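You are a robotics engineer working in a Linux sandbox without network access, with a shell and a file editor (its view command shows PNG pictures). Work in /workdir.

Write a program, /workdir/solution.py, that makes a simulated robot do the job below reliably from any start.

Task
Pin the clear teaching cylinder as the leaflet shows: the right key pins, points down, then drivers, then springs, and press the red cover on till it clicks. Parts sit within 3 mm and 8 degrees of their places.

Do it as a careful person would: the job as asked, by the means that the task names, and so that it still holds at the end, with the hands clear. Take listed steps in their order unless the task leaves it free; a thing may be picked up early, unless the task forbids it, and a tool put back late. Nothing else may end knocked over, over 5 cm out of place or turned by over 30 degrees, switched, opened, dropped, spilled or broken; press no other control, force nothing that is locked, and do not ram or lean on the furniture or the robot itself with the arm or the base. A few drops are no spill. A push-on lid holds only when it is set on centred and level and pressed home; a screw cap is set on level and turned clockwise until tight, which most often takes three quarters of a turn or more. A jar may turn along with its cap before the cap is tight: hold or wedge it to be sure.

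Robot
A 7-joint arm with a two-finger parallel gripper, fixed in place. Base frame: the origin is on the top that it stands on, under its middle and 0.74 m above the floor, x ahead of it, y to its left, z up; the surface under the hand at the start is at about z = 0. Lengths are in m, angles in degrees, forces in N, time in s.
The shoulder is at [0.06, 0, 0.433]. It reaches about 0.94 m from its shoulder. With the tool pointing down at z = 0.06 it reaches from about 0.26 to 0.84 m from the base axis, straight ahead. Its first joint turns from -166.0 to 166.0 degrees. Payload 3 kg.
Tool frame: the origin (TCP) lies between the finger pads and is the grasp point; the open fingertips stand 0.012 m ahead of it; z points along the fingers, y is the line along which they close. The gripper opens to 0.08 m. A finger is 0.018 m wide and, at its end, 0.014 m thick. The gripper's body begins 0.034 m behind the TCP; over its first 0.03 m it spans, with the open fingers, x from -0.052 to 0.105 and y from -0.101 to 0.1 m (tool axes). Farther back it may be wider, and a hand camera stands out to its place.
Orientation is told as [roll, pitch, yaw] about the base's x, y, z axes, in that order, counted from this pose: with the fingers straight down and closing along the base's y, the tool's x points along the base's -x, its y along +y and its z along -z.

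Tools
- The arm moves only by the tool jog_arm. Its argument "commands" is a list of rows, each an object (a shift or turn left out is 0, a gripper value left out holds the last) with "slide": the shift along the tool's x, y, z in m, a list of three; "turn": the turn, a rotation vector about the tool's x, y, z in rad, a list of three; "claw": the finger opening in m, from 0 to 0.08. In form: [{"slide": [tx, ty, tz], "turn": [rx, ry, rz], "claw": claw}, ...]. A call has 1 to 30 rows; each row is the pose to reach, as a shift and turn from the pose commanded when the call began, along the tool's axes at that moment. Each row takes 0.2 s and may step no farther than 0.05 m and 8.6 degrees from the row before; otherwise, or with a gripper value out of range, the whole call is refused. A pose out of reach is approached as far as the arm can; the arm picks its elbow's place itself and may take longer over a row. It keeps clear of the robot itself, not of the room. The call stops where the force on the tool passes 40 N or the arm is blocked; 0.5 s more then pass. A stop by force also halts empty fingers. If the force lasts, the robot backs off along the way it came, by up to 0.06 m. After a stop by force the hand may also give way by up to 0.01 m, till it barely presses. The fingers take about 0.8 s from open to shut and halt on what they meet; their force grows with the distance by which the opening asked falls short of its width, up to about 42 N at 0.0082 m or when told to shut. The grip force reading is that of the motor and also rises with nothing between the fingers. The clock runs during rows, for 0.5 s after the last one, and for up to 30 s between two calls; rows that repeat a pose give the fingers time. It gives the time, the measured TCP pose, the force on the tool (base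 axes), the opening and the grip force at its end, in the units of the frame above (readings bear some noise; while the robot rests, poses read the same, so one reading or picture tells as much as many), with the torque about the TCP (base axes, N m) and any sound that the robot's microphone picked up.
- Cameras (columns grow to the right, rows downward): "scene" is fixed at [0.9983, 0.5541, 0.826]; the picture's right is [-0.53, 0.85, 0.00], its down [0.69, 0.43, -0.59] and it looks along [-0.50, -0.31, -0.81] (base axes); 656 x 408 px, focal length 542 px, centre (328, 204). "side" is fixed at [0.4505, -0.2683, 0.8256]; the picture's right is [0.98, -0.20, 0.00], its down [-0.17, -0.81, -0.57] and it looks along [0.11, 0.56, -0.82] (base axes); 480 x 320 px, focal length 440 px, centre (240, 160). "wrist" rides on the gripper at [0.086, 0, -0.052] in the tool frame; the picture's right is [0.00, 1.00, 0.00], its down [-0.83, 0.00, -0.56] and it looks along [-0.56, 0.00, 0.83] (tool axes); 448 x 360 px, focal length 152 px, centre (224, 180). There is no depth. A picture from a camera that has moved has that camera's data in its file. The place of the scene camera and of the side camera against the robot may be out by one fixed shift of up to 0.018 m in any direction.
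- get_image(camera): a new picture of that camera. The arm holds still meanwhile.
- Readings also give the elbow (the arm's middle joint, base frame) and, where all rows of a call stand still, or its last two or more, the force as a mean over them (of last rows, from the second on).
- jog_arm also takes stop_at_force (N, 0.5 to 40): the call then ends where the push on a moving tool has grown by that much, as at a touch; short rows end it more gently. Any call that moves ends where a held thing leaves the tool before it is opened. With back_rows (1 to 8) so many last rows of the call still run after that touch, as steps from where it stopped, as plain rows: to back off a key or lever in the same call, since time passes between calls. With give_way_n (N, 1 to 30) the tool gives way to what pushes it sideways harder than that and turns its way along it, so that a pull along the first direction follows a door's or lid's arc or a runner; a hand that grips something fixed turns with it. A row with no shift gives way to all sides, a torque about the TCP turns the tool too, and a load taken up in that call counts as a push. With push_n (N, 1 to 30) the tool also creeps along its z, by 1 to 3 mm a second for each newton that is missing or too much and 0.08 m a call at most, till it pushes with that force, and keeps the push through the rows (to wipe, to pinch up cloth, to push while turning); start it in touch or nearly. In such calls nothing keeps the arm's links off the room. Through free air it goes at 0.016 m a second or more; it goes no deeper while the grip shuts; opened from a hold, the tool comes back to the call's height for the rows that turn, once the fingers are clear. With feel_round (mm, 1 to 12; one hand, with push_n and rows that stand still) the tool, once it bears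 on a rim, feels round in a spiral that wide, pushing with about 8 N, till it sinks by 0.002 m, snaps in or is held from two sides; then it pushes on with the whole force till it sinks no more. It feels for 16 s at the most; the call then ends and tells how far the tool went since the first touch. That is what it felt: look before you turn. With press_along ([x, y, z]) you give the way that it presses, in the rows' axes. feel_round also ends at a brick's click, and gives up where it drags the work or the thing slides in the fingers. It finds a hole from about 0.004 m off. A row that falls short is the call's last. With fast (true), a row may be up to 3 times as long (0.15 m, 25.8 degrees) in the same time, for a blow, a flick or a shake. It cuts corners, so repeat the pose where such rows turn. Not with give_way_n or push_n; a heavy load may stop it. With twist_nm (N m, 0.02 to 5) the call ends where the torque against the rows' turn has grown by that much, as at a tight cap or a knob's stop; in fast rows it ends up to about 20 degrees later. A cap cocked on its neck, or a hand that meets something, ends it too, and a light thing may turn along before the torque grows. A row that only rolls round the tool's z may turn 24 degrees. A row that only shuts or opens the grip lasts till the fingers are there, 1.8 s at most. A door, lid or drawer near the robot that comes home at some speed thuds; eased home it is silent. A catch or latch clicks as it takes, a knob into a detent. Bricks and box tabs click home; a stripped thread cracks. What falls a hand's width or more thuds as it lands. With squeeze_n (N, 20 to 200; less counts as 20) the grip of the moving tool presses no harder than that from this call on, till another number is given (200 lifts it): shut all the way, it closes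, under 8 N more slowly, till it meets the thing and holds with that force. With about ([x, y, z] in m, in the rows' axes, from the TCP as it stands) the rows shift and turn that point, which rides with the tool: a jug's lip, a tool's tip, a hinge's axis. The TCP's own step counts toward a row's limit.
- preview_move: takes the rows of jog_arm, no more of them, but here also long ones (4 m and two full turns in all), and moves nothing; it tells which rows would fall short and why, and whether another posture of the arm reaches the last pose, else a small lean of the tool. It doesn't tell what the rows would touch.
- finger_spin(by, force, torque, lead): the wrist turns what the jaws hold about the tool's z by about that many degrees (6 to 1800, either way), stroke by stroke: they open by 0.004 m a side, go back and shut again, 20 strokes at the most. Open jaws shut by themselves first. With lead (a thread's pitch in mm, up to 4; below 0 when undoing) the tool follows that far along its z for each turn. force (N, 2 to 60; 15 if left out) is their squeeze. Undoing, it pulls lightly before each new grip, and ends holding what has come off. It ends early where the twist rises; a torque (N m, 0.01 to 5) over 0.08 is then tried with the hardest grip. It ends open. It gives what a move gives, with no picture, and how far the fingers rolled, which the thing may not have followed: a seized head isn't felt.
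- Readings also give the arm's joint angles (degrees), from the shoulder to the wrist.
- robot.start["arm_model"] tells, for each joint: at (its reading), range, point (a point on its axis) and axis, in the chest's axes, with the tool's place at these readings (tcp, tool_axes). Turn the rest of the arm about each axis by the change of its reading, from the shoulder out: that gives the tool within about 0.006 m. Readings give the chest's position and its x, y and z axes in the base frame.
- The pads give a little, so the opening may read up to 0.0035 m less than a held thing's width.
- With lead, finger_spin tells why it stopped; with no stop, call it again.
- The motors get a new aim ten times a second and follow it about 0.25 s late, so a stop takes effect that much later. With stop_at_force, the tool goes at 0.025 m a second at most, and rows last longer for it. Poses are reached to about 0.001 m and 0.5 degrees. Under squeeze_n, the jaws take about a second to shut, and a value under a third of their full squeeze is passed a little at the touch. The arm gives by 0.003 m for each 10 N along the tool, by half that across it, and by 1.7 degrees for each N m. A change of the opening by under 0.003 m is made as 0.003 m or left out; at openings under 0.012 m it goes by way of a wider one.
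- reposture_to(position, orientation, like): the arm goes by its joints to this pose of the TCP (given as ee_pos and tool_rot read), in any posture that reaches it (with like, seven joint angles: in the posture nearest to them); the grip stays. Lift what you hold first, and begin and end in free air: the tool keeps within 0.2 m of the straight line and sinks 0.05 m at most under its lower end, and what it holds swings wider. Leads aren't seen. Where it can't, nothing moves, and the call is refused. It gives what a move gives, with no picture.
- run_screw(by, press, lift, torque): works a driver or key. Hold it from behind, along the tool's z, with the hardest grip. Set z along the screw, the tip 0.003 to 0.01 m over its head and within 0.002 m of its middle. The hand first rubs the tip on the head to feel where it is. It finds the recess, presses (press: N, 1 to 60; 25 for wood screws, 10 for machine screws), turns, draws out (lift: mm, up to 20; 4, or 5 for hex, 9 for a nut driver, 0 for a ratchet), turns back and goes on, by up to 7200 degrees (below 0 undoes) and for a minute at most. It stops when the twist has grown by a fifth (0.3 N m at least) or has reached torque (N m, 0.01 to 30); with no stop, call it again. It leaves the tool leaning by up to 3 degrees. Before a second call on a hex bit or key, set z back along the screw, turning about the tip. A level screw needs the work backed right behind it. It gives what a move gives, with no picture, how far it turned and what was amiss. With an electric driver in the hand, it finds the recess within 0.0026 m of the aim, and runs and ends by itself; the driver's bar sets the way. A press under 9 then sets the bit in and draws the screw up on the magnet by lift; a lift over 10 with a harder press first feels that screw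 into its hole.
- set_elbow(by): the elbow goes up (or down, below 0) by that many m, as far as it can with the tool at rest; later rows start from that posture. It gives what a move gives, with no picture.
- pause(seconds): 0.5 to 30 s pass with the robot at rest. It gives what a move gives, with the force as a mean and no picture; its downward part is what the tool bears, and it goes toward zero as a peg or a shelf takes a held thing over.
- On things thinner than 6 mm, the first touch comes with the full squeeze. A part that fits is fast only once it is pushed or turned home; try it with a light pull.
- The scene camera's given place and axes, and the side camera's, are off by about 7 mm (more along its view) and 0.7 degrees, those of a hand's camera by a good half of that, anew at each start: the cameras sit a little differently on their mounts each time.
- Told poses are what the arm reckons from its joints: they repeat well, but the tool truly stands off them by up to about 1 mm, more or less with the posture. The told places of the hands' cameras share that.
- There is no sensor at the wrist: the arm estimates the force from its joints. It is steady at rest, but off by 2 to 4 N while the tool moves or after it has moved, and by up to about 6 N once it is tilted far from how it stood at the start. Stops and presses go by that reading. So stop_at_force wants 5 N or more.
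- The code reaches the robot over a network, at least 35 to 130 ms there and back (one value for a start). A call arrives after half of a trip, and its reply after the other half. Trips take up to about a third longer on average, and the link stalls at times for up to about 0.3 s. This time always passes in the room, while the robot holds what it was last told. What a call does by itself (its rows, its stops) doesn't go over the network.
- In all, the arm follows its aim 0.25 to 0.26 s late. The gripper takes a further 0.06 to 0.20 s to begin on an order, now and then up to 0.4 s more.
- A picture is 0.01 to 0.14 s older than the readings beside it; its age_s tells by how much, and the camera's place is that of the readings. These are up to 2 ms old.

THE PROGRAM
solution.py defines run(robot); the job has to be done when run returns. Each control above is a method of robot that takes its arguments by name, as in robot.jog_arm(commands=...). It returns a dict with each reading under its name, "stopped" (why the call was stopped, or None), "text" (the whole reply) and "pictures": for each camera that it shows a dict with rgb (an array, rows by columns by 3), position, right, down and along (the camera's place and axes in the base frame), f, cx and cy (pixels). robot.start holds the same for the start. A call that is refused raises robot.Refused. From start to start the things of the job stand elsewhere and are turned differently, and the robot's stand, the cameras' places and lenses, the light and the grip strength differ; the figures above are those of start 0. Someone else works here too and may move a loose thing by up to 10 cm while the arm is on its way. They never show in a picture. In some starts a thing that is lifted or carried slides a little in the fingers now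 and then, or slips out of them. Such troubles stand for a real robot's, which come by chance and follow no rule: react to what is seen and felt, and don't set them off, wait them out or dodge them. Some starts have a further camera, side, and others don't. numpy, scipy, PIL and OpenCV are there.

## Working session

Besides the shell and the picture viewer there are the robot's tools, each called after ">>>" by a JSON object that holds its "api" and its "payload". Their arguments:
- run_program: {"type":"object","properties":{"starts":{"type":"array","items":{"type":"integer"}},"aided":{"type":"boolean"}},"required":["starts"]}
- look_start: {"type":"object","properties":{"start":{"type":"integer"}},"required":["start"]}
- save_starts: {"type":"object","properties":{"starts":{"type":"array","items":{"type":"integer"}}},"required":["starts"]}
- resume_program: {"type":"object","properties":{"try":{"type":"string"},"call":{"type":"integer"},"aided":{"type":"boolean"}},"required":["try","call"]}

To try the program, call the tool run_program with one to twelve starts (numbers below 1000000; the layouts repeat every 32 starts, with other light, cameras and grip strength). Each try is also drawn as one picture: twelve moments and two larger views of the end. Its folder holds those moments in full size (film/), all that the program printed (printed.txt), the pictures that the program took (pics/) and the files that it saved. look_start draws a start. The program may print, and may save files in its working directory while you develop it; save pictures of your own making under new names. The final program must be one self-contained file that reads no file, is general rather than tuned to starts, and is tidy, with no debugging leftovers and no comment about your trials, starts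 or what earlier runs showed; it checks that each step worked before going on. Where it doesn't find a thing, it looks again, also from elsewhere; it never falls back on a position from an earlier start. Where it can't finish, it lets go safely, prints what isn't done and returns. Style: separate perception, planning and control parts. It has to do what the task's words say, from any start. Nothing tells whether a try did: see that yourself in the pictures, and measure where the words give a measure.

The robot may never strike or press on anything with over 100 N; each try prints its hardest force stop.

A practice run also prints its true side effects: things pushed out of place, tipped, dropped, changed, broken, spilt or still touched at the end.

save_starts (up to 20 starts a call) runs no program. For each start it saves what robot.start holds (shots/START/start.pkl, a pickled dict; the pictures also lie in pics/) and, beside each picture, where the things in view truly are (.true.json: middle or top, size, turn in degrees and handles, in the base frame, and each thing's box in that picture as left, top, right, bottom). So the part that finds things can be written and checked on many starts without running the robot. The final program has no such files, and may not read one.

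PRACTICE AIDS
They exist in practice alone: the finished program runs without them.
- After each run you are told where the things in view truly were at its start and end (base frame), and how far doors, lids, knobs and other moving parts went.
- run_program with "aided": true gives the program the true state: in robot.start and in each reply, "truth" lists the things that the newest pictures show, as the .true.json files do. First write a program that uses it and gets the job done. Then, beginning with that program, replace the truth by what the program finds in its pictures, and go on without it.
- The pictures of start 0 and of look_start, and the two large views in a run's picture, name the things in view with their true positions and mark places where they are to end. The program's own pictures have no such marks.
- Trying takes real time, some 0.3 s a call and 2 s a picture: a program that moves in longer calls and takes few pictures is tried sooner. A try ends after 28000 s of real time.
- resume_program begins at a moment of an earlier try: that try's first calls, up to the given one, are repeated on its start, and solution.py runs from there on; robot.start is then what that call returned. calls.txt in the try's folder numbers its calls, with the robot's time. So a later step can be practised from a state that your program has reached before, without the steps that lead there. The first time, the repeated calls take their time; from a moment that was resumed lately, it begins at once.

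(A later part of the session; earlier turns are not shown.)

```bash
cd /workdir && ls && wc -l src/* && cat build.sh && cat body_r.py && cat src/q_job*
```

```text
__pycache__
body.py
body_a1.py
body_a2.py
body_c.py
body_d.py
body_n.py
body_r.py
body_s.py
body_t.py
build.sh
data.py
dev.py
devlog.py
devtrace.py
e1.py
e2.py
ed.py
geo.py
kin.py
lib0.py
mont.py
pics
rep.py
runs
sh.py
shots
solution.py
src
src_024
start0
t1.py
t10.py
t11.py
t12.py
t13.py
t2.py
t20.py
t21.py
t22.py
t23.py
t24.py
t25.py
t26.py
t27.py
t28.py
t29.py
t3.py
t30.py
t31.py
t32.py
t33.py
t34.py
t35.py
t36.py
t37.py
t38.py
t39.py
t4.py
t40.py
t41.py
t42.py
t43.py
t44.py
t45.py
t46.py
t47.py
t48.py
t49.py
t5.py
t50.py
t51.py
t52.py
t53.py
t54.py
t55.py
t56.py
t57.py
t58.py
t59.py
t6.py
t60.py
t61.py
t62.py
t63.py
t64.py
t65.py
t66.py
t67.py
t68.py
t69.py
t7.py
t70.py
t71.py
t72.py
t73.py
t74.py
t75.py
t76.py
t77.py
t78.py
t79.py
t8.py
t80.py
t81.py
t82.py
t83.py
t84.py
t85.py
t86.py
t87.py
t88.py
t89.py
t9.py
t90.py
t91.py
t92.py
t93.py
t94.py
t95.py
t96.py
t97.py
t98.py
t_cal.py
t_cal2.py
tab.py
tw.py
up.py
v
   275 src/a_head.py
   267 src/b_view.py
   117 src/c_cyl.py
    94 src/d_fix.py
    71 src/e_cover.py
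   234 src/f_parts.py
   236 src/m_plan.py
   372 src/n_plan.py
   103 src/p_arm.py
   473 src/q_job.py
  2242 total
#!/bin/bash
cd /workdir; cat src/*.py > v/clean.py
if [ "$1" = clean ]; then cp v/clean.py solution.py; else cat v/clean.py devlog.py devtrace.py ${1:-body.py} > solution.py; fi
python3 -m py_compile solution.py
def main(robot):
    arm=Arm(robot);K=arm.kinematics
    for j in K.way_off_post(arm.joints):
        print(np.degrees(j).round(),arm.turn_joints(j),np.degrees(arm.joints).round(),arm.pose.p.round(2),arm.reading['force'])
def run(robot): main(robot)
class GaveUp(Exception):
    """The job can't go on; the text says why."""


class Job:
    """The steps of the leaflet, each checked and, if need be, tried again."""

    def __init__(self, robot):
        self.arm = Arm(robot)
        self.bench = None
        self.steps = [(kind, n % 5) for n, kind in enumerate(KEY_PINS + ("driver",) * 5 + ("spring",) * 5)]
        self.tours = itertools.cycle(TOURS)
        self.taken_from = None  # the grasp of what is in the fingers
        self.load = SMALL_LOAD  # points on the fingers and on what they hold
        self.home = None        # where the part of the present step was first taken from

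    def planner(self, without=None):
        return Planner(self.arm.kinematics, self.bench, without)

    def rise(self):
        return self.arm.move(self.arm.pose.at_height(max(TRAVEL_Z, self.arm.pose.p[2])))

    def travel(self, goal, claw=None):
        """Go up, across and down to a pose.  False if the arm didn't get there."""
        way = self.planner().route(self.arm.pose, goal, self.load)
        if way is None or (self.arm.pose.p[2] < TRAVEL_Z - 0.005 and not self.rise()):
            return False
        self.arm.straighten()
        if not self.arm.move(*way[1:], claw=claw):
            return False
        self.arm.straighten()
        return goal.p[2] > TRAVEL_Z - 0.001 or self.arm.move(goal)

    def hover(self, pose, gap):
        """Go to just above a grasp.  If that fails, the grasp is avoided from now on."""
        if self.travel(pose.moved(APPROACH * UP), claw=gap):
            return True
        self.bench.failed_poses.append(pose)
        return False

    # ---- Finding things ----

    def find_cylinder(self):
        """Find the cylinder from the room, then calibrate the hand camera on it."""
        arm = self.arm
        arm.move(arm.pose.at_height(max(0.31, arm.pose.p[2])))
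        room = [View(arm.robot.start["pictures"]["scene"])]
        for _ in range(3):
            arm.untangle()
            places = [found for view in room for found in search_cylinder(view, view.on_level(view.centre, 0.05), 0.4, 2)]
            for _, place in sorted(places, key=lambda found: -found[0])[:2]:
                shots = self.circle_cylinder(place, room)
                if shots:
                    return shots
            arm.move(arm.kinematics.unwound(Pose(0.35 * heading(arm.kinematics.bearing(arm.pose.p)) + 0.45 * UP, arm.pose.yaw)))
            room = arm.look_from_room()
        raise GaveUp("the cylinder was not found")

    def circle_cylinder(self, place, room):
        """Pictures of the cylinder from four sides; None if it isn't at that place."""
        arm, bearing = self.arm, self.arm.kinematics.bearing(place.at([0, 0, 0]))
        if not arm.move(arm.kinematics.unwound(Pose(place.at([0, 0, 0.30]), bearing))):
            return None
        overview = arm.shoot()
        score, place = search_cylinder(hand_view(*overview, arm.mount), [place.x, place.y], 0.12)[0]
        if score < 0.15:
            return None
        shots = []
        for swing in np.radians([-90, 0, 90, 180]):
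            arm.move(arm.kinematics.unwound(Pose(place.at([0, 0, 0.20]), bearing + swing)))
            arm.straighten()
            shots.append(arm.shoot())
        fit = calibrate(shots, place)
        if fit is None:
            arm.move(arm.pose.at_height(0.31))
            return None
        arm.mount, place = fit
        views = [hand_view(*shot, arm.mount) for shot in shots + [overview]]
        self.bench = Bench(place, find_leaflet(views + room[:1], [place.x, place.y]))
        return shots

    def tour(self):
        """Pictures from all over the table."""
        poses = self.planner().lookouts(*next(self.tours))
        return [self.arm.shoot() for pose in poses if self.travel(pose, claw=0.08)]

    def survey(self, shots):
        """Bring the bench up to date from pictures taken all over it."""
        bench = self.bench
        centre, bench.cover = [bench.cylinder.x, bench.cylinder.y], None
        views = [hide_fixtures(hand_view(*shot, self.arm.mount), bench) for shot in shots]
        if not views:
            raise GaveUp("the arm can't get to where it sees the table")
        trays, strips = find_holders(views, bench.cylinder)
        bench.trays, bench.strips = max(trays, bench.trays, key=len), max(strips, bench.strips, key=len)
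        cover = search_cover(views, centre, 0.48)
        bench.cover = cover and (fit_on_table(nearest_views(views, cover.centre, 3), cover) or cover)
        parts = find_parts([hide_fixtures(view, bench) for view in views], bench, centre, 0.46)
        name_brass(parts, bench, self.wanted("yellow") > 0)
        springs = rank_springs(parts, bench)
        count = max(self.wanted("spring"), sum(spring.score > SURE_SPRING for spring in springs))
        bench.parts = [part for part in parts if part.kind != "spring"] + springs[:count]
        bench.guesses = springs[count:count + 10]

    def prepare(self):
        shots = self.find_cylinder() + self.tour()
        self.arm.mount, self.bench.cylinder = calibrate(shots, self.bench.cylinder) or (self.arm.mount, self.bench.cylinder)
        self.survey(shots)

    def check_cylinder(self, view):
        """Bring the cylinder's place up to date from a view of its top."""
        cylinder = self.bench.cylinder
        if (view.origin - cylinder.at([0, 0, TOP_Z]))[2] < 0.05:
            return
        fit = fit_cylinder(view, cylinder, 0.008)
        if fit is None:
            fit = fit_cylinder(view, search_cylinder(view, [cylinder.x, cylinder.y], 0.12)[0][1], 0.004)
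        if fit:
            self.bench.cylinder = min((fit[0], fit[0].reversed()), key=lambda p: abs(wrap(p.yaw - cylinder.yaw)))

    # ---- Pins and springs ----

    def wanted(self, kind):
        """How many parts of a kind are still to go in."""
        return sum(step[0] == kind for step in self.steps)

    def candidates(self, kind):
        """The listed parts of a kind, the likeliest first, and no more than are wanted."""
        parts = sorted((part for part in self.bench.parts if part.kind == kind), key=lambda part: -part.score)
        return parts[:self.wanted(kind)]

    def is_ready(self, part):
        """Whether a part can go in as it is.  A key pin that fell may stand on its flat end."""
        if part.stands:
            return part.kind not in KEY_PINS or self.home is None or np.linalg.norm(part.centre - self.home) < 0.004
        return part.lies and not part.is_doubtful

    def choose(self, kind, index):
        """The grasp of a part of that kind, and the part as it is listed; None if there is none."""
        guesses = self.bench.guesses if kind == "spring" else []
        for parts in [self.candidates(kind)] + [[guess] for guess in guesses]:
            grasps = ((self.planner(part).grasp(part, index), part) for part in parts if self.is_ready(part))
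            pinches = ((self.planner(part).pinch(part), part) for part in parts)
            for option, part in itertools.chain(grasps, pinches):
                if option:
                    return option, part
        return None

    def approach(self, option, listed):
        """Look at a part from above and from near its grasp.  The grasp made exact, or None."""
        planner, part, views = self.planner(listed), option.part, []
        above = planner.viewpoint(part.centre, option.pose.yaw, 0.16)
        if above and self.travel(above, claw=option.gap):
            views.append(self.arm.look())
        if not self.hover(option.pose, option.gap):
            return None
        if planner.in_sight(option.pose, part) or not views:
            views.append(self.arm.look())
        seen = refit_part(views, part, self.bench)
        self.bench.forget(listed)
        if seen is None:
            return None
        exact = option.following(seen)
        is_as_planned = abs(seen.axis @ part.axis) > 0.95 if option.is_pinch else (
            seen.axis @ part.axis > 0.98 and self.is_ready(seen))
        if (not is_as_planned or np.linalg.norm(seen.centre - part.centre) > 0.004
                or planner.finger_room(exact.pose, exact.gap) < 0.0):
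            self.bench.parts.append(seen)
            return None
        return exact

    def holds(self, width):
        return -0.0035 < self.arm.gap - width < 0.0015

    def lift(self):
        """Draw what is held out of its place, and up.  False if it was lost."""
        return self.arm.move(self.arm.pose.moved(0.015 * UP), self.arm.pose.at_height(TRAVEL_Z))

    def release(self, gap):
        self.arm.grip(gap)
        self.taken_from, self.load = None, SMALL_LOAD
        self.rise()

    def take(self, option):
        """Shut the fingers on a part.  The part in the tool's frame, or None."""
        arm = self.arm
        self.taken_from = option
        if not arm.lower(option.pose, force=8, step=0.004) and arm.pose.p[2] > option.pose.p[2] + 0.002:
            self.bench.failed_poses.append(option.pose)
            return None
        arm.grip(0.0, squeeze_n=25 if option.part.stands else 35)
        if not (arm.gap > RADIUS if option.is_pinch else self.holds(2 * RADIUS)):
            return None
        if self.home is None:
            self.home = option.part.centre
        return arm.pose.gripping(option.part, arm.gap)

    def lay_down(self, held):
        """Lay a held part on the open table, where it can be seen and taken well."""
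        plan = self.planner().lay_down(held, self.arm.pose)
        if plan and self.travel(plan[0].moved(APPROACH * UP)):
            self.arm.lower(plan[0], force=6, step=0.003)
            self.release(self.arm.gap + 0.008)
            self.bench.parts.append(plan[1])
            return True
        return False

    def fetch(self, kind, index):
        """Lift a part so that it can go into a chamber.  The part in the tool's frame, or None."""
        for _ in range(16):
            choice = self.choose(kind, index)
            if choice is None:
                return None
            option = self.approach(*choice)
            if option is None:
                continue
            held = self.take(option)
            if held is None and self.arm.gap < RADIUS:  # nothing was there
                self.let_go()
            elif held is None or not self.lift():
                return None
            elif not option.is_pinch:
                return held
            elif not self.lay_down(held):
                return None
        return None

    def insert(self, held, index):
        """Carry a held part to a chamber and let it in.  False if it didn't get there."""
        arm = self.arm
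        mouth = self.planner().over_chamber(index, held, arm.pose)
        if mouth is None or not self.travel(mouth.at_height(TRAVEL_Z)):
            return False
        for attempt in range(4):
            self.check_cylinder(arm.look())
            if not self.holds(2 * RADIUS):
                return False
            mouth = mouth.placing(held.foot, self.bench.cylinder.at(chamber(index)))
            inside = mouth.at_height(TOP_Z + tips_below(mouth.pitch) + 0.0015)
            arm.lower(mouth.moved(0.003 * UP), force=7, step=0.004)
            if not arm.lower(inside) and self.holds(2 * RADIUS):
                arm.feel_round(4 + attempt, 6)
            miss = arm.pose.p - inside.p
            if miss[2] < 0.002 and np.hypot(*miss[:2]) < 0.009 and self.holds(2 * RADIUS):
                self.release(0.021)
                return True
            self.rise()
        return False

    def is_in(self, kind, index):
        """Whether a part is seen in its chamber, from where the hand is or else from the front."""
        for attempt in range(2):
            front = attempt and self.planner().over_chamber(index, Part(kind, 0.01 * UP, -UP), self.arm.pose)
            if not attempt or (front and self.travel(front.at_height(TRAVEL_Z - 0.02), claw=0.03)):
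                view = self.arm.look()
                self.check_cylinder(view)
                if shows_in_chamber(view, kind, index, self.bench.cylinder):
                    return True
        return False

    def let_go(self):
        """Put what is in the fingers back where it came from, and lift the hand."""
        arm, option = self.arm, self.taken_from
        if option is None:
            self.rise()
            return
        arm.follow([arm.pose])  # fingers that have just lost their hold are still shutting
        if arm.gap > 0.008 and arm.pose.p[2] > option.pose.p[2] + 0.003:
            if self.travel(option.pose.moved(APPROACH * UP)):
                arm.lower(option.pose, step=0.003)
        self.release(max(option.gap, arm.gap + 0.006))

    def clear_top(self, kind):
        """Feel along the cylinder's top for a part that came to rest there.  True if there was one."""
        arm, cylinder = self.arm, self.bench.cylinder
        for index in range(5):
            pose = self.planner().fingertips_at(cylinder.at(chamber(index, TOP_Z + 0.002)))
            if not (arm.move(pose, claw=0.07, stop_at_force=10) if index else self.travel(pose, claw=0.07)):
                break
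            arm.grip(0.0, squeeze_n=25)
            if arm.gap > RADIUS:
                part = Part(kind, cylinder.at(chamber(index, TOP_Z + RADIUS)), cylinder.axes[:, 0], score=1.0)
                held = arm.pose.gripping(part, arm.gap)
                if self.lift():
                    self.lay_down(held)
                return True
            arm.grip(0.07)
        return False

    def all_on_table(self, kind):
        """Whether as many parts of a kind are in sight as are still to go in."""
        sure = [part for part in self.candidates(kind) if kind != "spring" or part.score > SURE_SPRING]
        return len(sure) == self.wanted(kind)

    def fill(self, kind, index):
        """Get one part into a chamber."""
        self.home = None
        for _ in range(10):
            held = self.fetch(kind, index)
            let_in = held and self.insert(held, index)
            if let_in and self.is_in(kind, index):
                return
            self.let_go()
            self.survey(self.tour())
            if self.home is not None and not self.all_on_table(kind):
                if self.is_in(kind, index) or (not self.clear_top(kind) and let_in):
                    return
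        raise GaveUp(f"no {kind} could be put into chamber {index + 1}")

    # ---- The cover ----

    def find_cover(self):
        """Look for the cover on the cylinder, else all over the table."""
        cylinder = self.bench.cylinder
        seat = Solid(cylinder.at([0, 0, COVER_SEAT_Z]), cylinder.axes)
        if self.travel(self.planner().fingertips_at(seat.centre).at_height(0.20), claw=0.08):
            view = self.arm.look()
            guess = refit_cover(view, seat) or search_cover([view], seat.centre, 0.16, TOP_Z - 0.003)
            self.bench.cover = guess and refit_cover(view, guess)
        if self.bench.cover is None:
            self.survey(self.tour())

    def approach_cover(self, pose, gap):
        """Look at the cover from above a pose that was planned for it.  The pose made exact, or None."""
        planned = self.bench.cover
        if not self.hover(pose, gap):
            return None
        seen = self.bench.cover = refit_cover(self.arm.look(), planned)
        if seen is None or np.abs(seen.at(COVER_CORNERS) - planned.at(COVER_CORNERS)).max() > 0.006:
            return None
        swing = Rotation.from_matrix(seen.axes @ planned.axes.T).as_rotvec()[2]
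        return replace(pose, p=seen.centre + turn("z", swing) @ (pose.p - planned.centre), yaw=pose.yaw + swing)

    def drag_cover(self, start, end):
        """Draw the cover over the table with the fingertips, to where it can be taken."""
        arm, touch = self.arm, self.approach_cover(start, 0.0)
        if touch:
            arm.lower(touch.moved(0.002 * UP), force=8, step=0.004)
            arm.bear_down([arm.pose] * 8, 8)
            arm.bear_down(arm.pose.towards(end.moved(arm.pose.p - start.p), 0.004, np.radians(2)), 8)
            arm.move(arm.pose.moved(APPROACH * UP))
            self.bench.cover = search_cover([arm.look()], arm.pose.p, 0.12)

    def take_cover(self, option):
        """Pick the cover up.  Its place in the tool's frame, or None."""
        arm, pose = self.arm, self.approach_cover(option.pose, option.gap)
        if pose is None:
            return None
        cover, self.bench.cover = self.bench.cover, None
        arm.lower(pose, force=8, step=0.004)
        arm.grip(0.0, squeeze_n=200)
        held = arm.pose.relative(cover)
        self.taken_from, self.load = replace(option, pose=pose), cover_load(held)
        return held if self.holds(extent(cover, pose.axes[:, 1])) and self.lift() else None

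    def see_held_cover(self, held, view):
        """The cover in the tool's frame, as a view shows it."""
        seen = fit_in_hand(view, self.arm.pose.carrying(held), self.arm.pose)
        return self.arm.pose.relative(seen) if seen else held

    def set_cover_down(self, held, place):
        """Carry the held cover to a place on the table and let go of it there."""
        arm, planner, width = self.arm, self.planner(), self.arm.gap
        if self.travel(planner.bringing(held, place).moved(APPROACH * UP)) and self.holds(width):
            pose = planner.bringing(self.see_held_cover(held, arm.look()), place)
            arm.lower(pose.moved(0.006 * UP), force=8, step=0.004)
            arm.lower(pose.moved(-0.001 * UP), force=6, step=0.001)
            self.release(width + 0.015)
            self.bench.cover = place

    def seat_cover(self, held):
        """Carry the held cover to the cylinder, slip it over the top and let go of it there."""
        arm = self.arm
        for attempt in range(6):
            seat, aside = self.planner().over_top(held, arm.pose), -0.055 * self.bench.cylinder.axes[:, 1]
            if seat is None or not self.travel(seat.moved(aside).at_height(TRAVEL_Z)):
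                return
            view = arm.look()
            held = self.see_held_cover(held, view)
            view.hide(arm.pose.carrying(held).at(COVER_CORNERS * [1.02, 1.1, 1.2]))
            self.check_cylinder(view)
            seat = self.planner().over_top(held, arm.pose)
            if seat is None or not self.holds(COVER_SIZE[1]) or not arm.move(seat.at_height(TRAVEL_Z)):
                return
            arm.lower(seat.moved(0.011 * UP), force=8, step=0.004)
            arm.lower(seat, force=6, step=0.001)
            for feel in (False, True):
                if feel:
                    arm.feel_round(3 + attempt, 8)
                if not self.holds(COVER_SIZE[1]):
                    return
                held = self.see_held_cover(held, arm.look())
                if arm.has_clicked or is_down(arm.pose.carrying(held), self.bench.cylinder):
                    self.release(0.046)
                    return

    def press_cover(self):
        """Press on the seated cover, harder each time, till it clicks."""
        arm = self.arm
        for along, forces in ((0.0, (15, 25, 33, 40)), (-0.035, (25, 35)), (0.035, (25, 35))):
            rest = self.planner().fingertips_at(self.bench.cover.at([along, 0, COVER_SIZE[2] / 2]))
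            if arm.has_clicked or not self.travel(rest.moved(0.008 * UP), claw=0.0):
                break
            for force in forces:
                arm.lower(rest.moved(-0.016 * UP), force=force, step=0.001)
                arm.move(rest.moved(0.004 * UP))
                if arm.has_clicked:
                    break
        self.bench.cover = None

    def move_cover(self, may_drag):
        """Take the cover to the cylinder; or turn it if it isn't face up; or draw it nearer if it is hard to take."""
        cover = self.bench.cover
        planner = self.planner(cover)
        if is_face_up(cover):
            grasp, place = planner.cover_grasp(cover), None
        else:
            grasp, place = planner.cover_turn(cover) or planner.cover_shift(cover) or (None, None)
        needs_drag = not grasp or (may_drag and not place)
        stroke = needs_drag and not stands_on_end(cover) and planner.cover_drag(cover, grasp)
        if stroke:
            self.drag_cover(*stroke)
        elif grasp:
            held = self.take_cover(grasp)
            if held and place:
                self.set_cover_down(held, place)
            elif held:
                self.seat_cover(held)
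        else:
            self.bench.cover = None
        self.let_go()

    def put_cover_on(self):
        """Do what the cover's place calls for, till it has clicked and is seen to be on."""
        self.arm.has_clicked, presses = False, 0
        for attempt in range(30):
            cover, cylinder = self.bench.cover, self.bench.cylinder
            if cover is None:
                self.find_cover()
            elif self.arm.has_clicked and cover.centre[2] > TOP_Z - 0.01:
                return
            elif not is_down(cover, cylinder):
                self.arm.has_clicked = False
                self.move_cover(may_drag=attempt < 5 and cover.centre[2] < BOARD_Z)
            elif presses < 2:
                presses += 1
                self.press_cover()
            else:
                raise GaveUp("the cover is on but did not click")
        raise GaveUp("the cover could not be put on")

    def work(self):
        self.prepare()
        while self.steps:
            self.fill(*self.steps[0])
            del self.steps[0]
        self.put_cover_on()

    def stand_clear(self):
        self.let_go()
        self.arm.move(self.arm.pose.at_height(max(0.25, self.arm.pose.p[2])))


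def run(robot):
    job = Job(robot)
    try:
        job.work()
        print("Done: the key pins, drivers and springs are in, and the cover has clicked.")
    except (GaveUp, robot.Refused) as reason:
        left = [f"{kind} in chamber {index + 1}" for kind, index in job.steps] + ["the cover"]
        print(f"Stopped: {reason}. Not done: {', '.join(left)}.")
    finally:
        job.stand_clear()
```

```bash
cd /workdir && cat src/n_plan.py
```

```text
def obstacles_on(bench, without=None):
    """All that the arm may meet, but for the one thing that it goes for."""
    boxes, cylinder = Obstacles(), bench.cylinder
    boxes.add([0.5, 0, -0.1], np.eye(3), [4, 4, 0.2])
    for low, high in np.array(STAND + (POST,)):
        boxes.add((low + high) / 2, np.eye(3), high - low)
    boxes.add_block(cylinder, OUTLINE + 0.002, TOP_Z)
    boxes.add_bar(cylinder.at(BARREL_CENTRE), cylinder.axes, BARREL_LENGTH, BARREL_RADIUS)
    boxes.add_bar(cylinder.at(BOW_CENTRE), turn("z", cylinder.yaw + np.pi / 2), 0.010, BOW_RADIUS + 0.001)
    for place, size in bench.boards:
        boxes.add_block(place, size, BOARD_Z)
    back = cylinder.local(leaflet_corners(bench.leaflet))[:, 1].max() + 0.03 if bench.leaflet else 0.38
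    boxes.add(cylinder.at([0, back + 0.5, 0]), cylinder.axes, [4, 1, 4])  # the wall behind the leaflet
    if bench.leaflet:
        axes = bench.leaflet.axes @ turn("x", -LEAFLET_LEAN)
        middle = leaflet_corners(bench.leaflet).mean(0) + 0.06 * axes[:, 1]
        boxes.add(middle, axes, [LEAFLET_SIZE[0] + 0.01, 0.124, LEAFLET_SIZE[1] + 0.01])
    if bench.cover and bench.cover is not without:
        boxes.add(bench.cover.centre, bench.cover.axes, COVER_SIZE + [0.002, 0.002, 0])
    for part in bench.parts:
        if part is not without:
            boxes.add_bar(part.centre, part.axes[:, ::-1], part.length, RADIUS)
    return boxes


def tips_below(pitch):
    """How far the fingers' lowest corner lies under the TCP."""
    return FINGER_REACH * np.cos(pitch) + FINGER_HALF_WIDTH * abs(np.sin(pitch))


def quarter_turned(pitch):
    return pitch - np.sign(pitch) * np.pi / 2


def lowest_corner(pose):
    return np.array([-np.sign(pose.pitch) * FINGER_HALF_WIDTH, 0.0, FINGER_REACH])


@dataclass
class Option:
    """A pose to work in, with the fingers' opening on the way there."""
    pose: Pose
    gap: float
    cost: float
    part: Part = None
    is_pinch: bool = False  # good for moving the part, not for putting it in

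    def following(self, part):
        """The same grasp for the part as it is seen now, a little off the place planned for."""
        before, after = (np.arctan2(p.axis[1], p.axis[0]) for p in (self.part, part))
        swing = wrap(after - before, np.pi) if part.lies else 0.0
        place = part.centre + turn("z", swing) @ (self.pose.p - self.part.centre)
        return replace(self, pose=replace(self.pose, p=place, yaw=self.pose.yaw + swing), part=part)


class Planner:
    """Chooses poses and ways that the arm can reach without touching anything."""

    def __init__(self, kinematics, bench, without=None):
        self.kinematics, self.bench = kinematics, bench
        self.obstacles = obstacles_on(bench, without)

    def body_room(self, pose):
        return self.obstacles.clearance(pose.at(HAND_BODY))

    def finger_room(self, pose, gap):
        return self.obstacles.clearance(pose.at(finger_points(gap)))

    def has_room(self, joints):
        """Whether there is such a posture, with the forearm clear."""
        if joints is None:
            return False
        centres, radii = self.kinematics.links(joints)
        return bool((self.obstacles.distances(centres) > radii).all())

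    def reaches(self, pose, spare=0.1):
        return self.has_room(self.kinematics.solve(pose, spare))

    def twist(self, pose):
        """How far the arm twists on its way down to a pose; endless if it can't get there."""
        top = pose.at_height(max(TRAVEL_Z, pose.p[2]))
        plain = joints = self.kinematics.solve(top)
        for below in top.towards(pose, 0.02, 1.0):
            joints = self.kinematics.solve(below, start=joints) if self.has_room(joints) else None
        return np.linalg.norm((joints - plain)[::2]) if self.has_room(joints) else np.inf

    def is_free(self, pose):
        return self.body_room(pose) > 0.015 and self.finger_room(pose, 0.08) > 0.02 and self.reaches(pose)

    def in_sight(self, pose, part):
        """Whether nothing stands between the camera and a part, just before it is taken."""
        camera = pose.moved(APPROACH * UP).at(CAMERA_PLACE)
        ray = part.centre + np.linspace(0.15, 1, 12)[:, None] * (camera - part.centre)
        return self.obstacles.distances(ray).min() > 0.006

    def viewpoint(self, point, yaw, height):
        """A free pose with the camera straight above a point, near a yaw and a height; or None."""
        choices = sorted(itertools.product((0, 0.03, 0.06, 0.10), np.radians(np.arange(-150, 181, 30))),
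                         key=lambda choice: 15 * choice[0] + abs(choice[1]))
        poses = (self.kinematics.unwound(Pose(UP, yaw + swing).placing(CAMERA_PLACE, point).at_height(height + rise))
                 for rise, swing in choices)
        return next((pose for pose in poses if self.is_free(pose)), None)

    def lookouts(self, spread, twist):
        """Poses for a tour round the cylinder; the last two look back toward the arm's stand."""
        cylinder, bearing, sights = self.bench.cylinder, self.kinematics.bearing, []
        for angle in np.radians(np.arange(0, 360, 45)) + twist:
            point = cylinder.at([0.22 * spread * np.cos(angle), 0.13 * spread * np.sin(angle) - 0.045, 0])
            sights.append((point - 0.03 * heading(bearing(point) + twist), bearing(point) + twist))
        for side in (-1, 1):
            point = cylinder.at([0.2 * np.sign(cylinder.local(np.zeros(3))[0]), 0.06 * side - 0.05, 0])
            sights.append((point, bearing(point) + np.pi + 0.3 * side))
        return filter(None, (self.viewpoint(point, yaw, 0.20) for point, yaw in sights))

    def drawbacks(self, option):
        """What adds to an option's cost, in turn: failed attempts, tight room, a hidden part, a twisted arm."""
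        pose = option.pose
        failures = sum(map(pose.is_like, self.bench.failed_poses))
        yield 3.0 * failures if failures < 2 else np.inf
        way_up = pose.towards(pose.at_height(max(TRAVEL_Z, pose.p[2])), 0.03, 1.0)
        fingers = self.finger_room(pose, option.gap)
        yield 3 * max(0.0, 1 - fingers / 0.0028) ** 2 if fingers > 0.0008 else np.inf
        body = self.body_room(pose)
        if body > 0.002:
            body = min(body, *map(self.body_room, way_up))
        yield 4 * max(0.0, 1 - body / 0.018) ** 2 if body > 0.002 else np.inf
        yield 0.0 if all(self.finger_room(above, option.gap) > 0.0008 for above in way_up) else np.inf
        yield 0.0 if option.part is None or self.in_sight(pose, option.part) else 2.0
        twist = self.twist(pose)
        yield 4 * max(0.0, twist - 0.25) ** 2 if twist < 0.8 else np.inf

    def cheapest(self, options, count=1):
        """The best of the options that are in reach from above."""
        rated = []
        for option in sorted(options, key=lambda o: o.cost):
            limit = rated[-1].cost if len(rated) == count else np.inf
            if option.cost >= limit:
                break
            for cost in itertools.accumulate(self.drawbacks(option), initial=option.cost):
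                if cost >= limit:
                    break
            else:
                rated = sorted(rated + [replace(option, cost=cost)], key=lambda o: o.cost)[:count]
        return rated

    def option(self, pose, gap, cost, part=None):
        """A pose as an option, dearer where the last joint is far from the middle of its range."""
        pose = self.kinematics.unwound(pose)
        wound = (self.kinematics.bearing(pose.p) - pose.yaw + 0.5) / np.pi
        return Option(pose, gap, cost + 0.2 * wound ** 2, part)

    def best(self, options):
        return next(iter(self.cheapest(options)), None)

    def standing_grasps(self, part):
        """Ways to take an upright part by its upper end."""
        lowest = max(part.head[2] - 0.014, part.foot[2] + 0.0095)
        options = []
        for yaw, pitch, gap, rise in itertools.product(
                np.radians(np.arange(0, 360, 7.5)), np.radians([0, -7, 7, -15, 15, -25, 25, 35, 45, 52]),
                (0.028, 0.021), (0.0, 0.004)):
            pose = Pose(part.centre, yaw, pitch).placing([0, 0, 0.004], part.centre)
            options.append(self.option(pose.at_height(lowest + rise + tips_below(pitch)), gap,
                                       2.5 * abs(pitch) + 100 * (0.028 - gap) + 100 * rise, part))
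        return options

    def lying_grasps(self, part):
        """Ways to take a lying part at a slant, so that a quarter turn of the hand stands it up."""
        ends = [part] if part.kind in KEY_PINS else [part, part.reversed()]
        options = []
        for end, pitch, gap, stick_out in itertools.product(
                ends, np.radians([45, 37, 30, 22, -15, -22, -28]), (0.028, 0.021), (0.007, 0.005)):
            toward_head = np.arctan2(end.axis[1], end.axis[0])
            upright = quarter_turned(pitch)
            stick_out += (end.length - LENGTH["driver"]) / 2
            point = end.foot + (tips_below(upright) + stick_out) * end.axis
            height = part.centre[2] - RADIUS + 0.002 + tips_below(pitch)
            pose = Pose(point, toward_head + (0.0 if pitch > 0 else np.pi), pitch).at_height(height)
            options.append(self.option(pose, gap, abs(upright) + 100 * (0.028 - gap) - 50 * stick_out, end))
        return options

    def grasp(self, part, index):
        """The best way to take a part from which it can go into a chamber; None if there is none."""
        options = self.cheapest(self.standing_grasps(part), 3) if part.stands else self.cheapest(self.lying_grasps(part), 12)
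        for option in options:
            mouth = self.over_chamber(index, option.pose.gripping(option.part, 2 * RADIUS), option.pose)
            if mouth and self.route(option.pose, mouth):
                return option
        return None

    def pinch(self, part):
        """The best way to get hold of a part at all, from any side; None if there is none."""
        options, top = [], part.centre[2] + part.half_height
        point = part.centre + (part.length / 2 - RADIUS) * part.axis[2] * part.axis
        for yaw, pitch in itertools.product(np.radians(np.arange(0, 360, 7.5)),
                                            np.radians([0, -8, 8, -16, 16, -24, 24, -33, 33, 39, 43, 47, 52])):
            pose = Pose(UP, np.arctan2(part.axis[1], part.axis[0]) + yaw, pitch)
            pose = pose.placing([-FINGER_HALF_WIDTH * np.sin(2 * pitch), 0, FINGER_REACH], point)
            skew = np.arcsin(min(abs(part.axis @ pose.axes[:, 1]), 1.0))  # it turns square as the fingers shut
            width = 2 * RADIUS * np.cos(skew) + part.length * np.sin(skew)
            for offset, play, depth in itertools.product((0, -0.005, 0.005), (0.016, 0.010, 0.005), (0.012, 0.010, 0.008)):
                cost = abs(pitch) + 2 * np.sin(2 * skew) + 40 * width + 150 * abs(offset) - 100 * play - 400 * depth
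                shifted = pose.moved(offset * heading(pose.yaw)).at_height(top - depth + tips_below(pitch))
                options.append(self.option(shifted, width + play, cost, part))
        best = self.best(options)
        return best and replace(best, is_pinch=True)

    def open_spots(self, near, radius):
        """Points over the table with the most room round them, the better the nearer to a pose."""
        spots = self.bench.cylinder.at(grid(np.arange(-0.3, 0.31, 0.03), np.arange(-0.18, 0.07, 0.03), [0.04]))
        room = np.min([self.obstacles.distances(spots + side) for side in radius * CIRCLE[::3]], 0)
        return spots[np.argsort(0.02 * np.linalg.norm(spots - near.p, axis=1) - room)]

    def lay_down(self, held, near):
        """The pose that lays a held part down in the open, and the part as it will lie; or None."""
        pitch = min(np.radians(np.arange(-30, 51, 5)),
                    key=lambda pitch: abs(Pose(UP, 0.0, pitch).axes[2] @ held.axis) + 0.3 * abs(pitch))
        points = np.r_[held.solid.at(held.corners()), finger_points(0.05)]
        cost, plan = np.inf, None
        for spot, swing in itertools.product(self.open_spots(near, 0.035)[:20], SWINGS):
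            pose = self.kinematics.unwound(Pose(UP, near.yaw + swing, pitch).placing(held.centre, spot))
            pose = pose.moved((0.0005 - pose.at(points)[:, 2].min()) * UP)
            if self.body_room(pose) > 0.003 and self.reaches(pose) and self.route(near, pose):
                axis = unit(pose.axes @ held.axis * [1, 1, 0])
                part = replace(held, centre=np.r_[spot[:2], RADIUS], axis=axis, is_doubtful=False)
                grasp = self.grasp(part, 2)
                if (grasp.cost if grasp else 99) < cost:
                    cost, plan = grasp.cost if grasp else 99, (pose, part)
                if cost < 0.8:
                    break
        return plan

    def cover_grasp(self, cover):
        """How to take the lying cover by its long sides; None if there is no way."""
        options, width, top = [], extent(cover, cover.flat.axes[:, 1]), extent(cover, UP) / 2
        for side, along, pitch, play in itertools.product(
                (0, np.pi), (0, -0.012, 0.012, -0.035, 0.035), np.radians([0, -10, 10, -20, 20, 30]), (0.015, 0.007)):
            point = cover.at([along, 0, 0])
            pose = Pose(UP, cover.flat.yaw + side, pitch).placing([0, 0, 0.008], point)
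            cost = 40 * abs(along) + 2 * abs(pitch) + 3 * pitch ** 2 + 40 * (0.015 - play)
            options.append(self.option(pose.at_height(point[2] + top - 0.012 + tips_below(pitch)), width + play, cost))
        return self.best(options)

    def turning_grasps(self, cover):
        """Ways to take the cover by an end, at a slant, for a quarter turn of the hand.

        That turn stands a lying cover on its end, and lays a standing one face up.
        """
        stands, options = stands_on_end(cover), []
        top, ends = (cover.axes[:, 2], [UP]) if stands else (UP, [cover.axes[:, 0], -cover.axes[:, 0]])
        for end, slant in itertools.product(ends, np.radians([45, 37, 30, -22, -28])):
            point = cover.centre + (COVER_SIZE[0] / 2 - 0.016) * end
            point += (extent(cover, top) / 2 - 0.014 + tips_below(slant)) * top
            lean, pitch = (top, quarter_turned(slant)) if stands else (end, slant)
            pose = Pose(point, np.arctan2(lean[1], lean[0]) + np.pi * (pitch < 0), pitch)
            options.append(self.option(pose, extent(cover, pose.axes[:, 1]) + 0.015, abs(slant - np.pi / 4) / 2))
        return options

    def cover_places(self, cover, grasp, pitch):
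        """Places to set the cover down with the hand at that pitch, the best for the next grasp first."""
        held = grasp.pose.relative(cover)
        turned, options, rated = settled(replace(grasp.pose, pitch=pitch).carrying(held)), [], []
        for spot, swing in itertools.product(self.open_spots(grasp.pose, 0.05)[:40], SWINGS):
            place = Solid(np.r_[spot[:2], turned.centre[2]], turn("z", swing) @ turned.axes)
            footprint = place.at(COVER_SURFACE) * [1, 1, 0]
            if (self.obstacles.clearance(np.r_[footprint + 0.015 * UP, footprint + 0.08 * UP]) > 0.012
                    and self.bench.cylinder.local(footprint)[:, 1].min() > TABLE_EDGE_Y + 0.04):
                pose = self.bringing(held, place)
                cost = 0.1 * abs(pose.yaw - grasp.pose.yaw) + 0.5 * np.linalg.norm(pose.p - grasp.pose.p)
                options.append(self.option(pose, grasp.gap, cost))
        for option in self.cheapest(options, 40):
            place = option.pose.carrying(held)
            after = self.cover_grasp(place) if is_face_up(place) else self.best(self.turning_grasps(place))
            if after:
                rated.append(replace(option, cost=option.cost + 2 * after.cost))
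        return (option.pose.carrying(held) for option in sorted(rated, key=lambda option: option.cost)
                if self.route(grasp.pose, option.pose, cover_load(held)))

    def cover_turn(self, cover):
        """A grasp, and the place where a quarter turn of the hand sets the cover down; or None."""
        is_level = np.abs(cover.axes[2]).max() > 0.995
        return next(((grasp, place) for grasp in self.cheapest(self.turning_grasps(cover) if is_level else [], 4)
                     for place in self.cover_places(cover, grasp, quarter_turned(grasp.pose.pitch))), None)

    def cover_shift(self, cover):
        """A grasp of the lying cover, and a place where it can be turned; or None."""
        grasp = None if stands_on_end(cover) else self.cover_grasp(cover)
        places = itertools.islice(self.cover_places(cover, grasp, grasp.pose.pitch), 8) if grasp else []
        return next(((grasp, place) for place in places if self.cover_turn(place)), None)

    def cover_touches(self, cover):
        """Poses with a corner of the shut fingers on the cover's top."""
        outward, options = self.kinematics.bearing(cover.centre), []
        middle = cover.at([0, 0, COVER_SIZE[2] / 2]) - 0.008 * heading(outward)
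        for swing, along, lean, way in itertools.product(
                np.radians([0, -25, 25, -50, 50]), (0, -0.02, 0.02), np.radians([10, 16, 20, 24, 28, 35]), (-1, 1)):
            pose = Pose(UP, outward + swing + np.pi * (way > 0), way * lean)
            options.append(self.option(pose.placing(lowest_corner(pose), middle + along * cover.axes[:, 0]),
                                       0.0, 30 * abs(along) + abs(swing) + lean))
        return [option.pose for option in self.cheapest(options, 6)]

    def cover_drag(self, cover, grasp):
        """The first and the last pose of a stroke after which the cover has a better grasp; or None."""
        if grasp and grasp.cost < HANDY:
            return None
        to_beat, cover = grasp.cost - 0.3 if grasp else np.inf, Solid(cover.centre, cover.flat.axes)
        outward, touches = self.kinematics.bearing(cover.centre), self.cover_touches(cover)
        top = cover.at(box_surface([-1, -1, 0] * COVER_SIZE / 2, COVER_SIZE / 2, 0.006))
        stroke = None
        for length, swing in itertools.product((0.045, 0.07, 0.025), np.radians([0, -30, 30, -60, 60, -90, 90])):
            shift = -length * heading(outward + swing)
            if any(self.obstacles.clearance(top + share * shift) < 0.005 for share in (0.4, 0.8, 1.2)):
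                continue
            for touch, share in itertools.product(touches, (0.1, 0.5, 1.0)):
                corner = lowest_corner(touch)
                end = replace(touch, pitch=share * touch.pitch).placing(corner, touch.at(corner) + shift)
                if all(self.body_room(pose) > 0.004 and self.reaches(pose) for pose in touch.towards(end, 0.025, 1.0)):
                    after = self.cover_grasp(cover.moved(0.8 * shift))
                    cost = after.cost if after else 20 - length * np.cos(swing)
                    if cost < to_beat:
                        to_beat, stroke = cost, (touch, end)
                    break
            if to_beat < HANDY and stroke:
                break
        return stroke

    def bringing(self, held, place):
        """The pose that has a held solid (in the tool's frame) at a place."""
        roll, pitch, yaw = Rotation.from_matrix(place.axes @ held.axes.T @ FINGERS_DOWN).as_euler("xyz")
        return self.kinematics.unwound(Pose(UP, yaw, pitch, roll).placing(held.centre, place.centre))

    def over_top(self, held, near):
        """The pose that has the held cover seated on the cylinder; or None."""
        cylinder = self.bench.cylinder
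        poses = [self.bringing(held, Solid(cylinder.at([0, 0, COVER_SEAT_Z]), place.axes))
                 for place in (cylinder, cylinder.reversed())]
        return min(filter(self.reaches, poses), key=lambda pose: abs(pose.yaw - near.yaw), default=None)

    def fingertips_at(self, point):
        """The upright pose with the fingertips at a point, closing across the row of chambers."""
        poses = (Pose(point + FINGER_REACH * UP, self.bench.cylinder.yaw + side) for side in (0, np.pi))
        return min((self.option(pose, 0.0, 0.0) for pose in poses), key=lambda option: option.cost).pose

    def over_chamber(self, index, held, near):
        """The pose that stands a held part (in the tool's frame) upright on a chamber's mouth."""
        cylinder, options = self.bench.cylinder, []
        pitch = np.arctan2(held.axis[0], -held.axis[2])
        for side, swing in itertools.product((-1, 1), np.radians([0, -20, 20, -40, 40, -60, 60])):
            pose = Pose(UP, cylinder.yaw + side * np.pi / 2 + swing, pitch)
            option = self.option(pose.placing(held.foot, cylinder.at(chamber(index))), 0.024, abs(swing))
            options.append(replace(option, cost=option.cost + 0.1 * abs(option.pose.yaw - near.yaw)))
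        best = self.best(options)
        return best and best.pose

    def route(self, start, goal, load=SMALL_LOAD):
        """Poses to pass in free air, from above one pose to above another; None if no way is found."""
        start, goal = (pose.at_height(max(TRAVEL_Z, pose.p[2])) for pose in (start, goal))
        halfway = Pose((start.p + goal.p) / 2, (start.yaw + goal.yaw) / 2, (start.pitch + goal.pitch) / 2)
        detours = [[], [halfway.moved(0.05 * heading(self.kinematics.bearing(halfway.p)))]]
        for height in (0.23, 0.30):
            up, down = start.at_height(max(height, start.p[2])), goal.at_height(max(height, goal.p[2]))
            central = replace(halfway, p=self.bench.cylinder.at([0, -0.04, height]))
            detours += [[up, down], [central], [replace(start, p=central.p), replace(goal, p=central.p)]]
        for detour in detours:
            stops = [start] + detour + [goal]
            way = [pose for a, b in zip(stops, stops[1:]) for pose in a.towards(b, 0.03, np.radians(15))]
            if all(self.obstacles.clearance(pose.at(np.r_[HAND_BODY, load])) > 0.008 and self.reaches(pose, -0.1)
                   for pose in way[:-1]):
                return stops
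        return None
```

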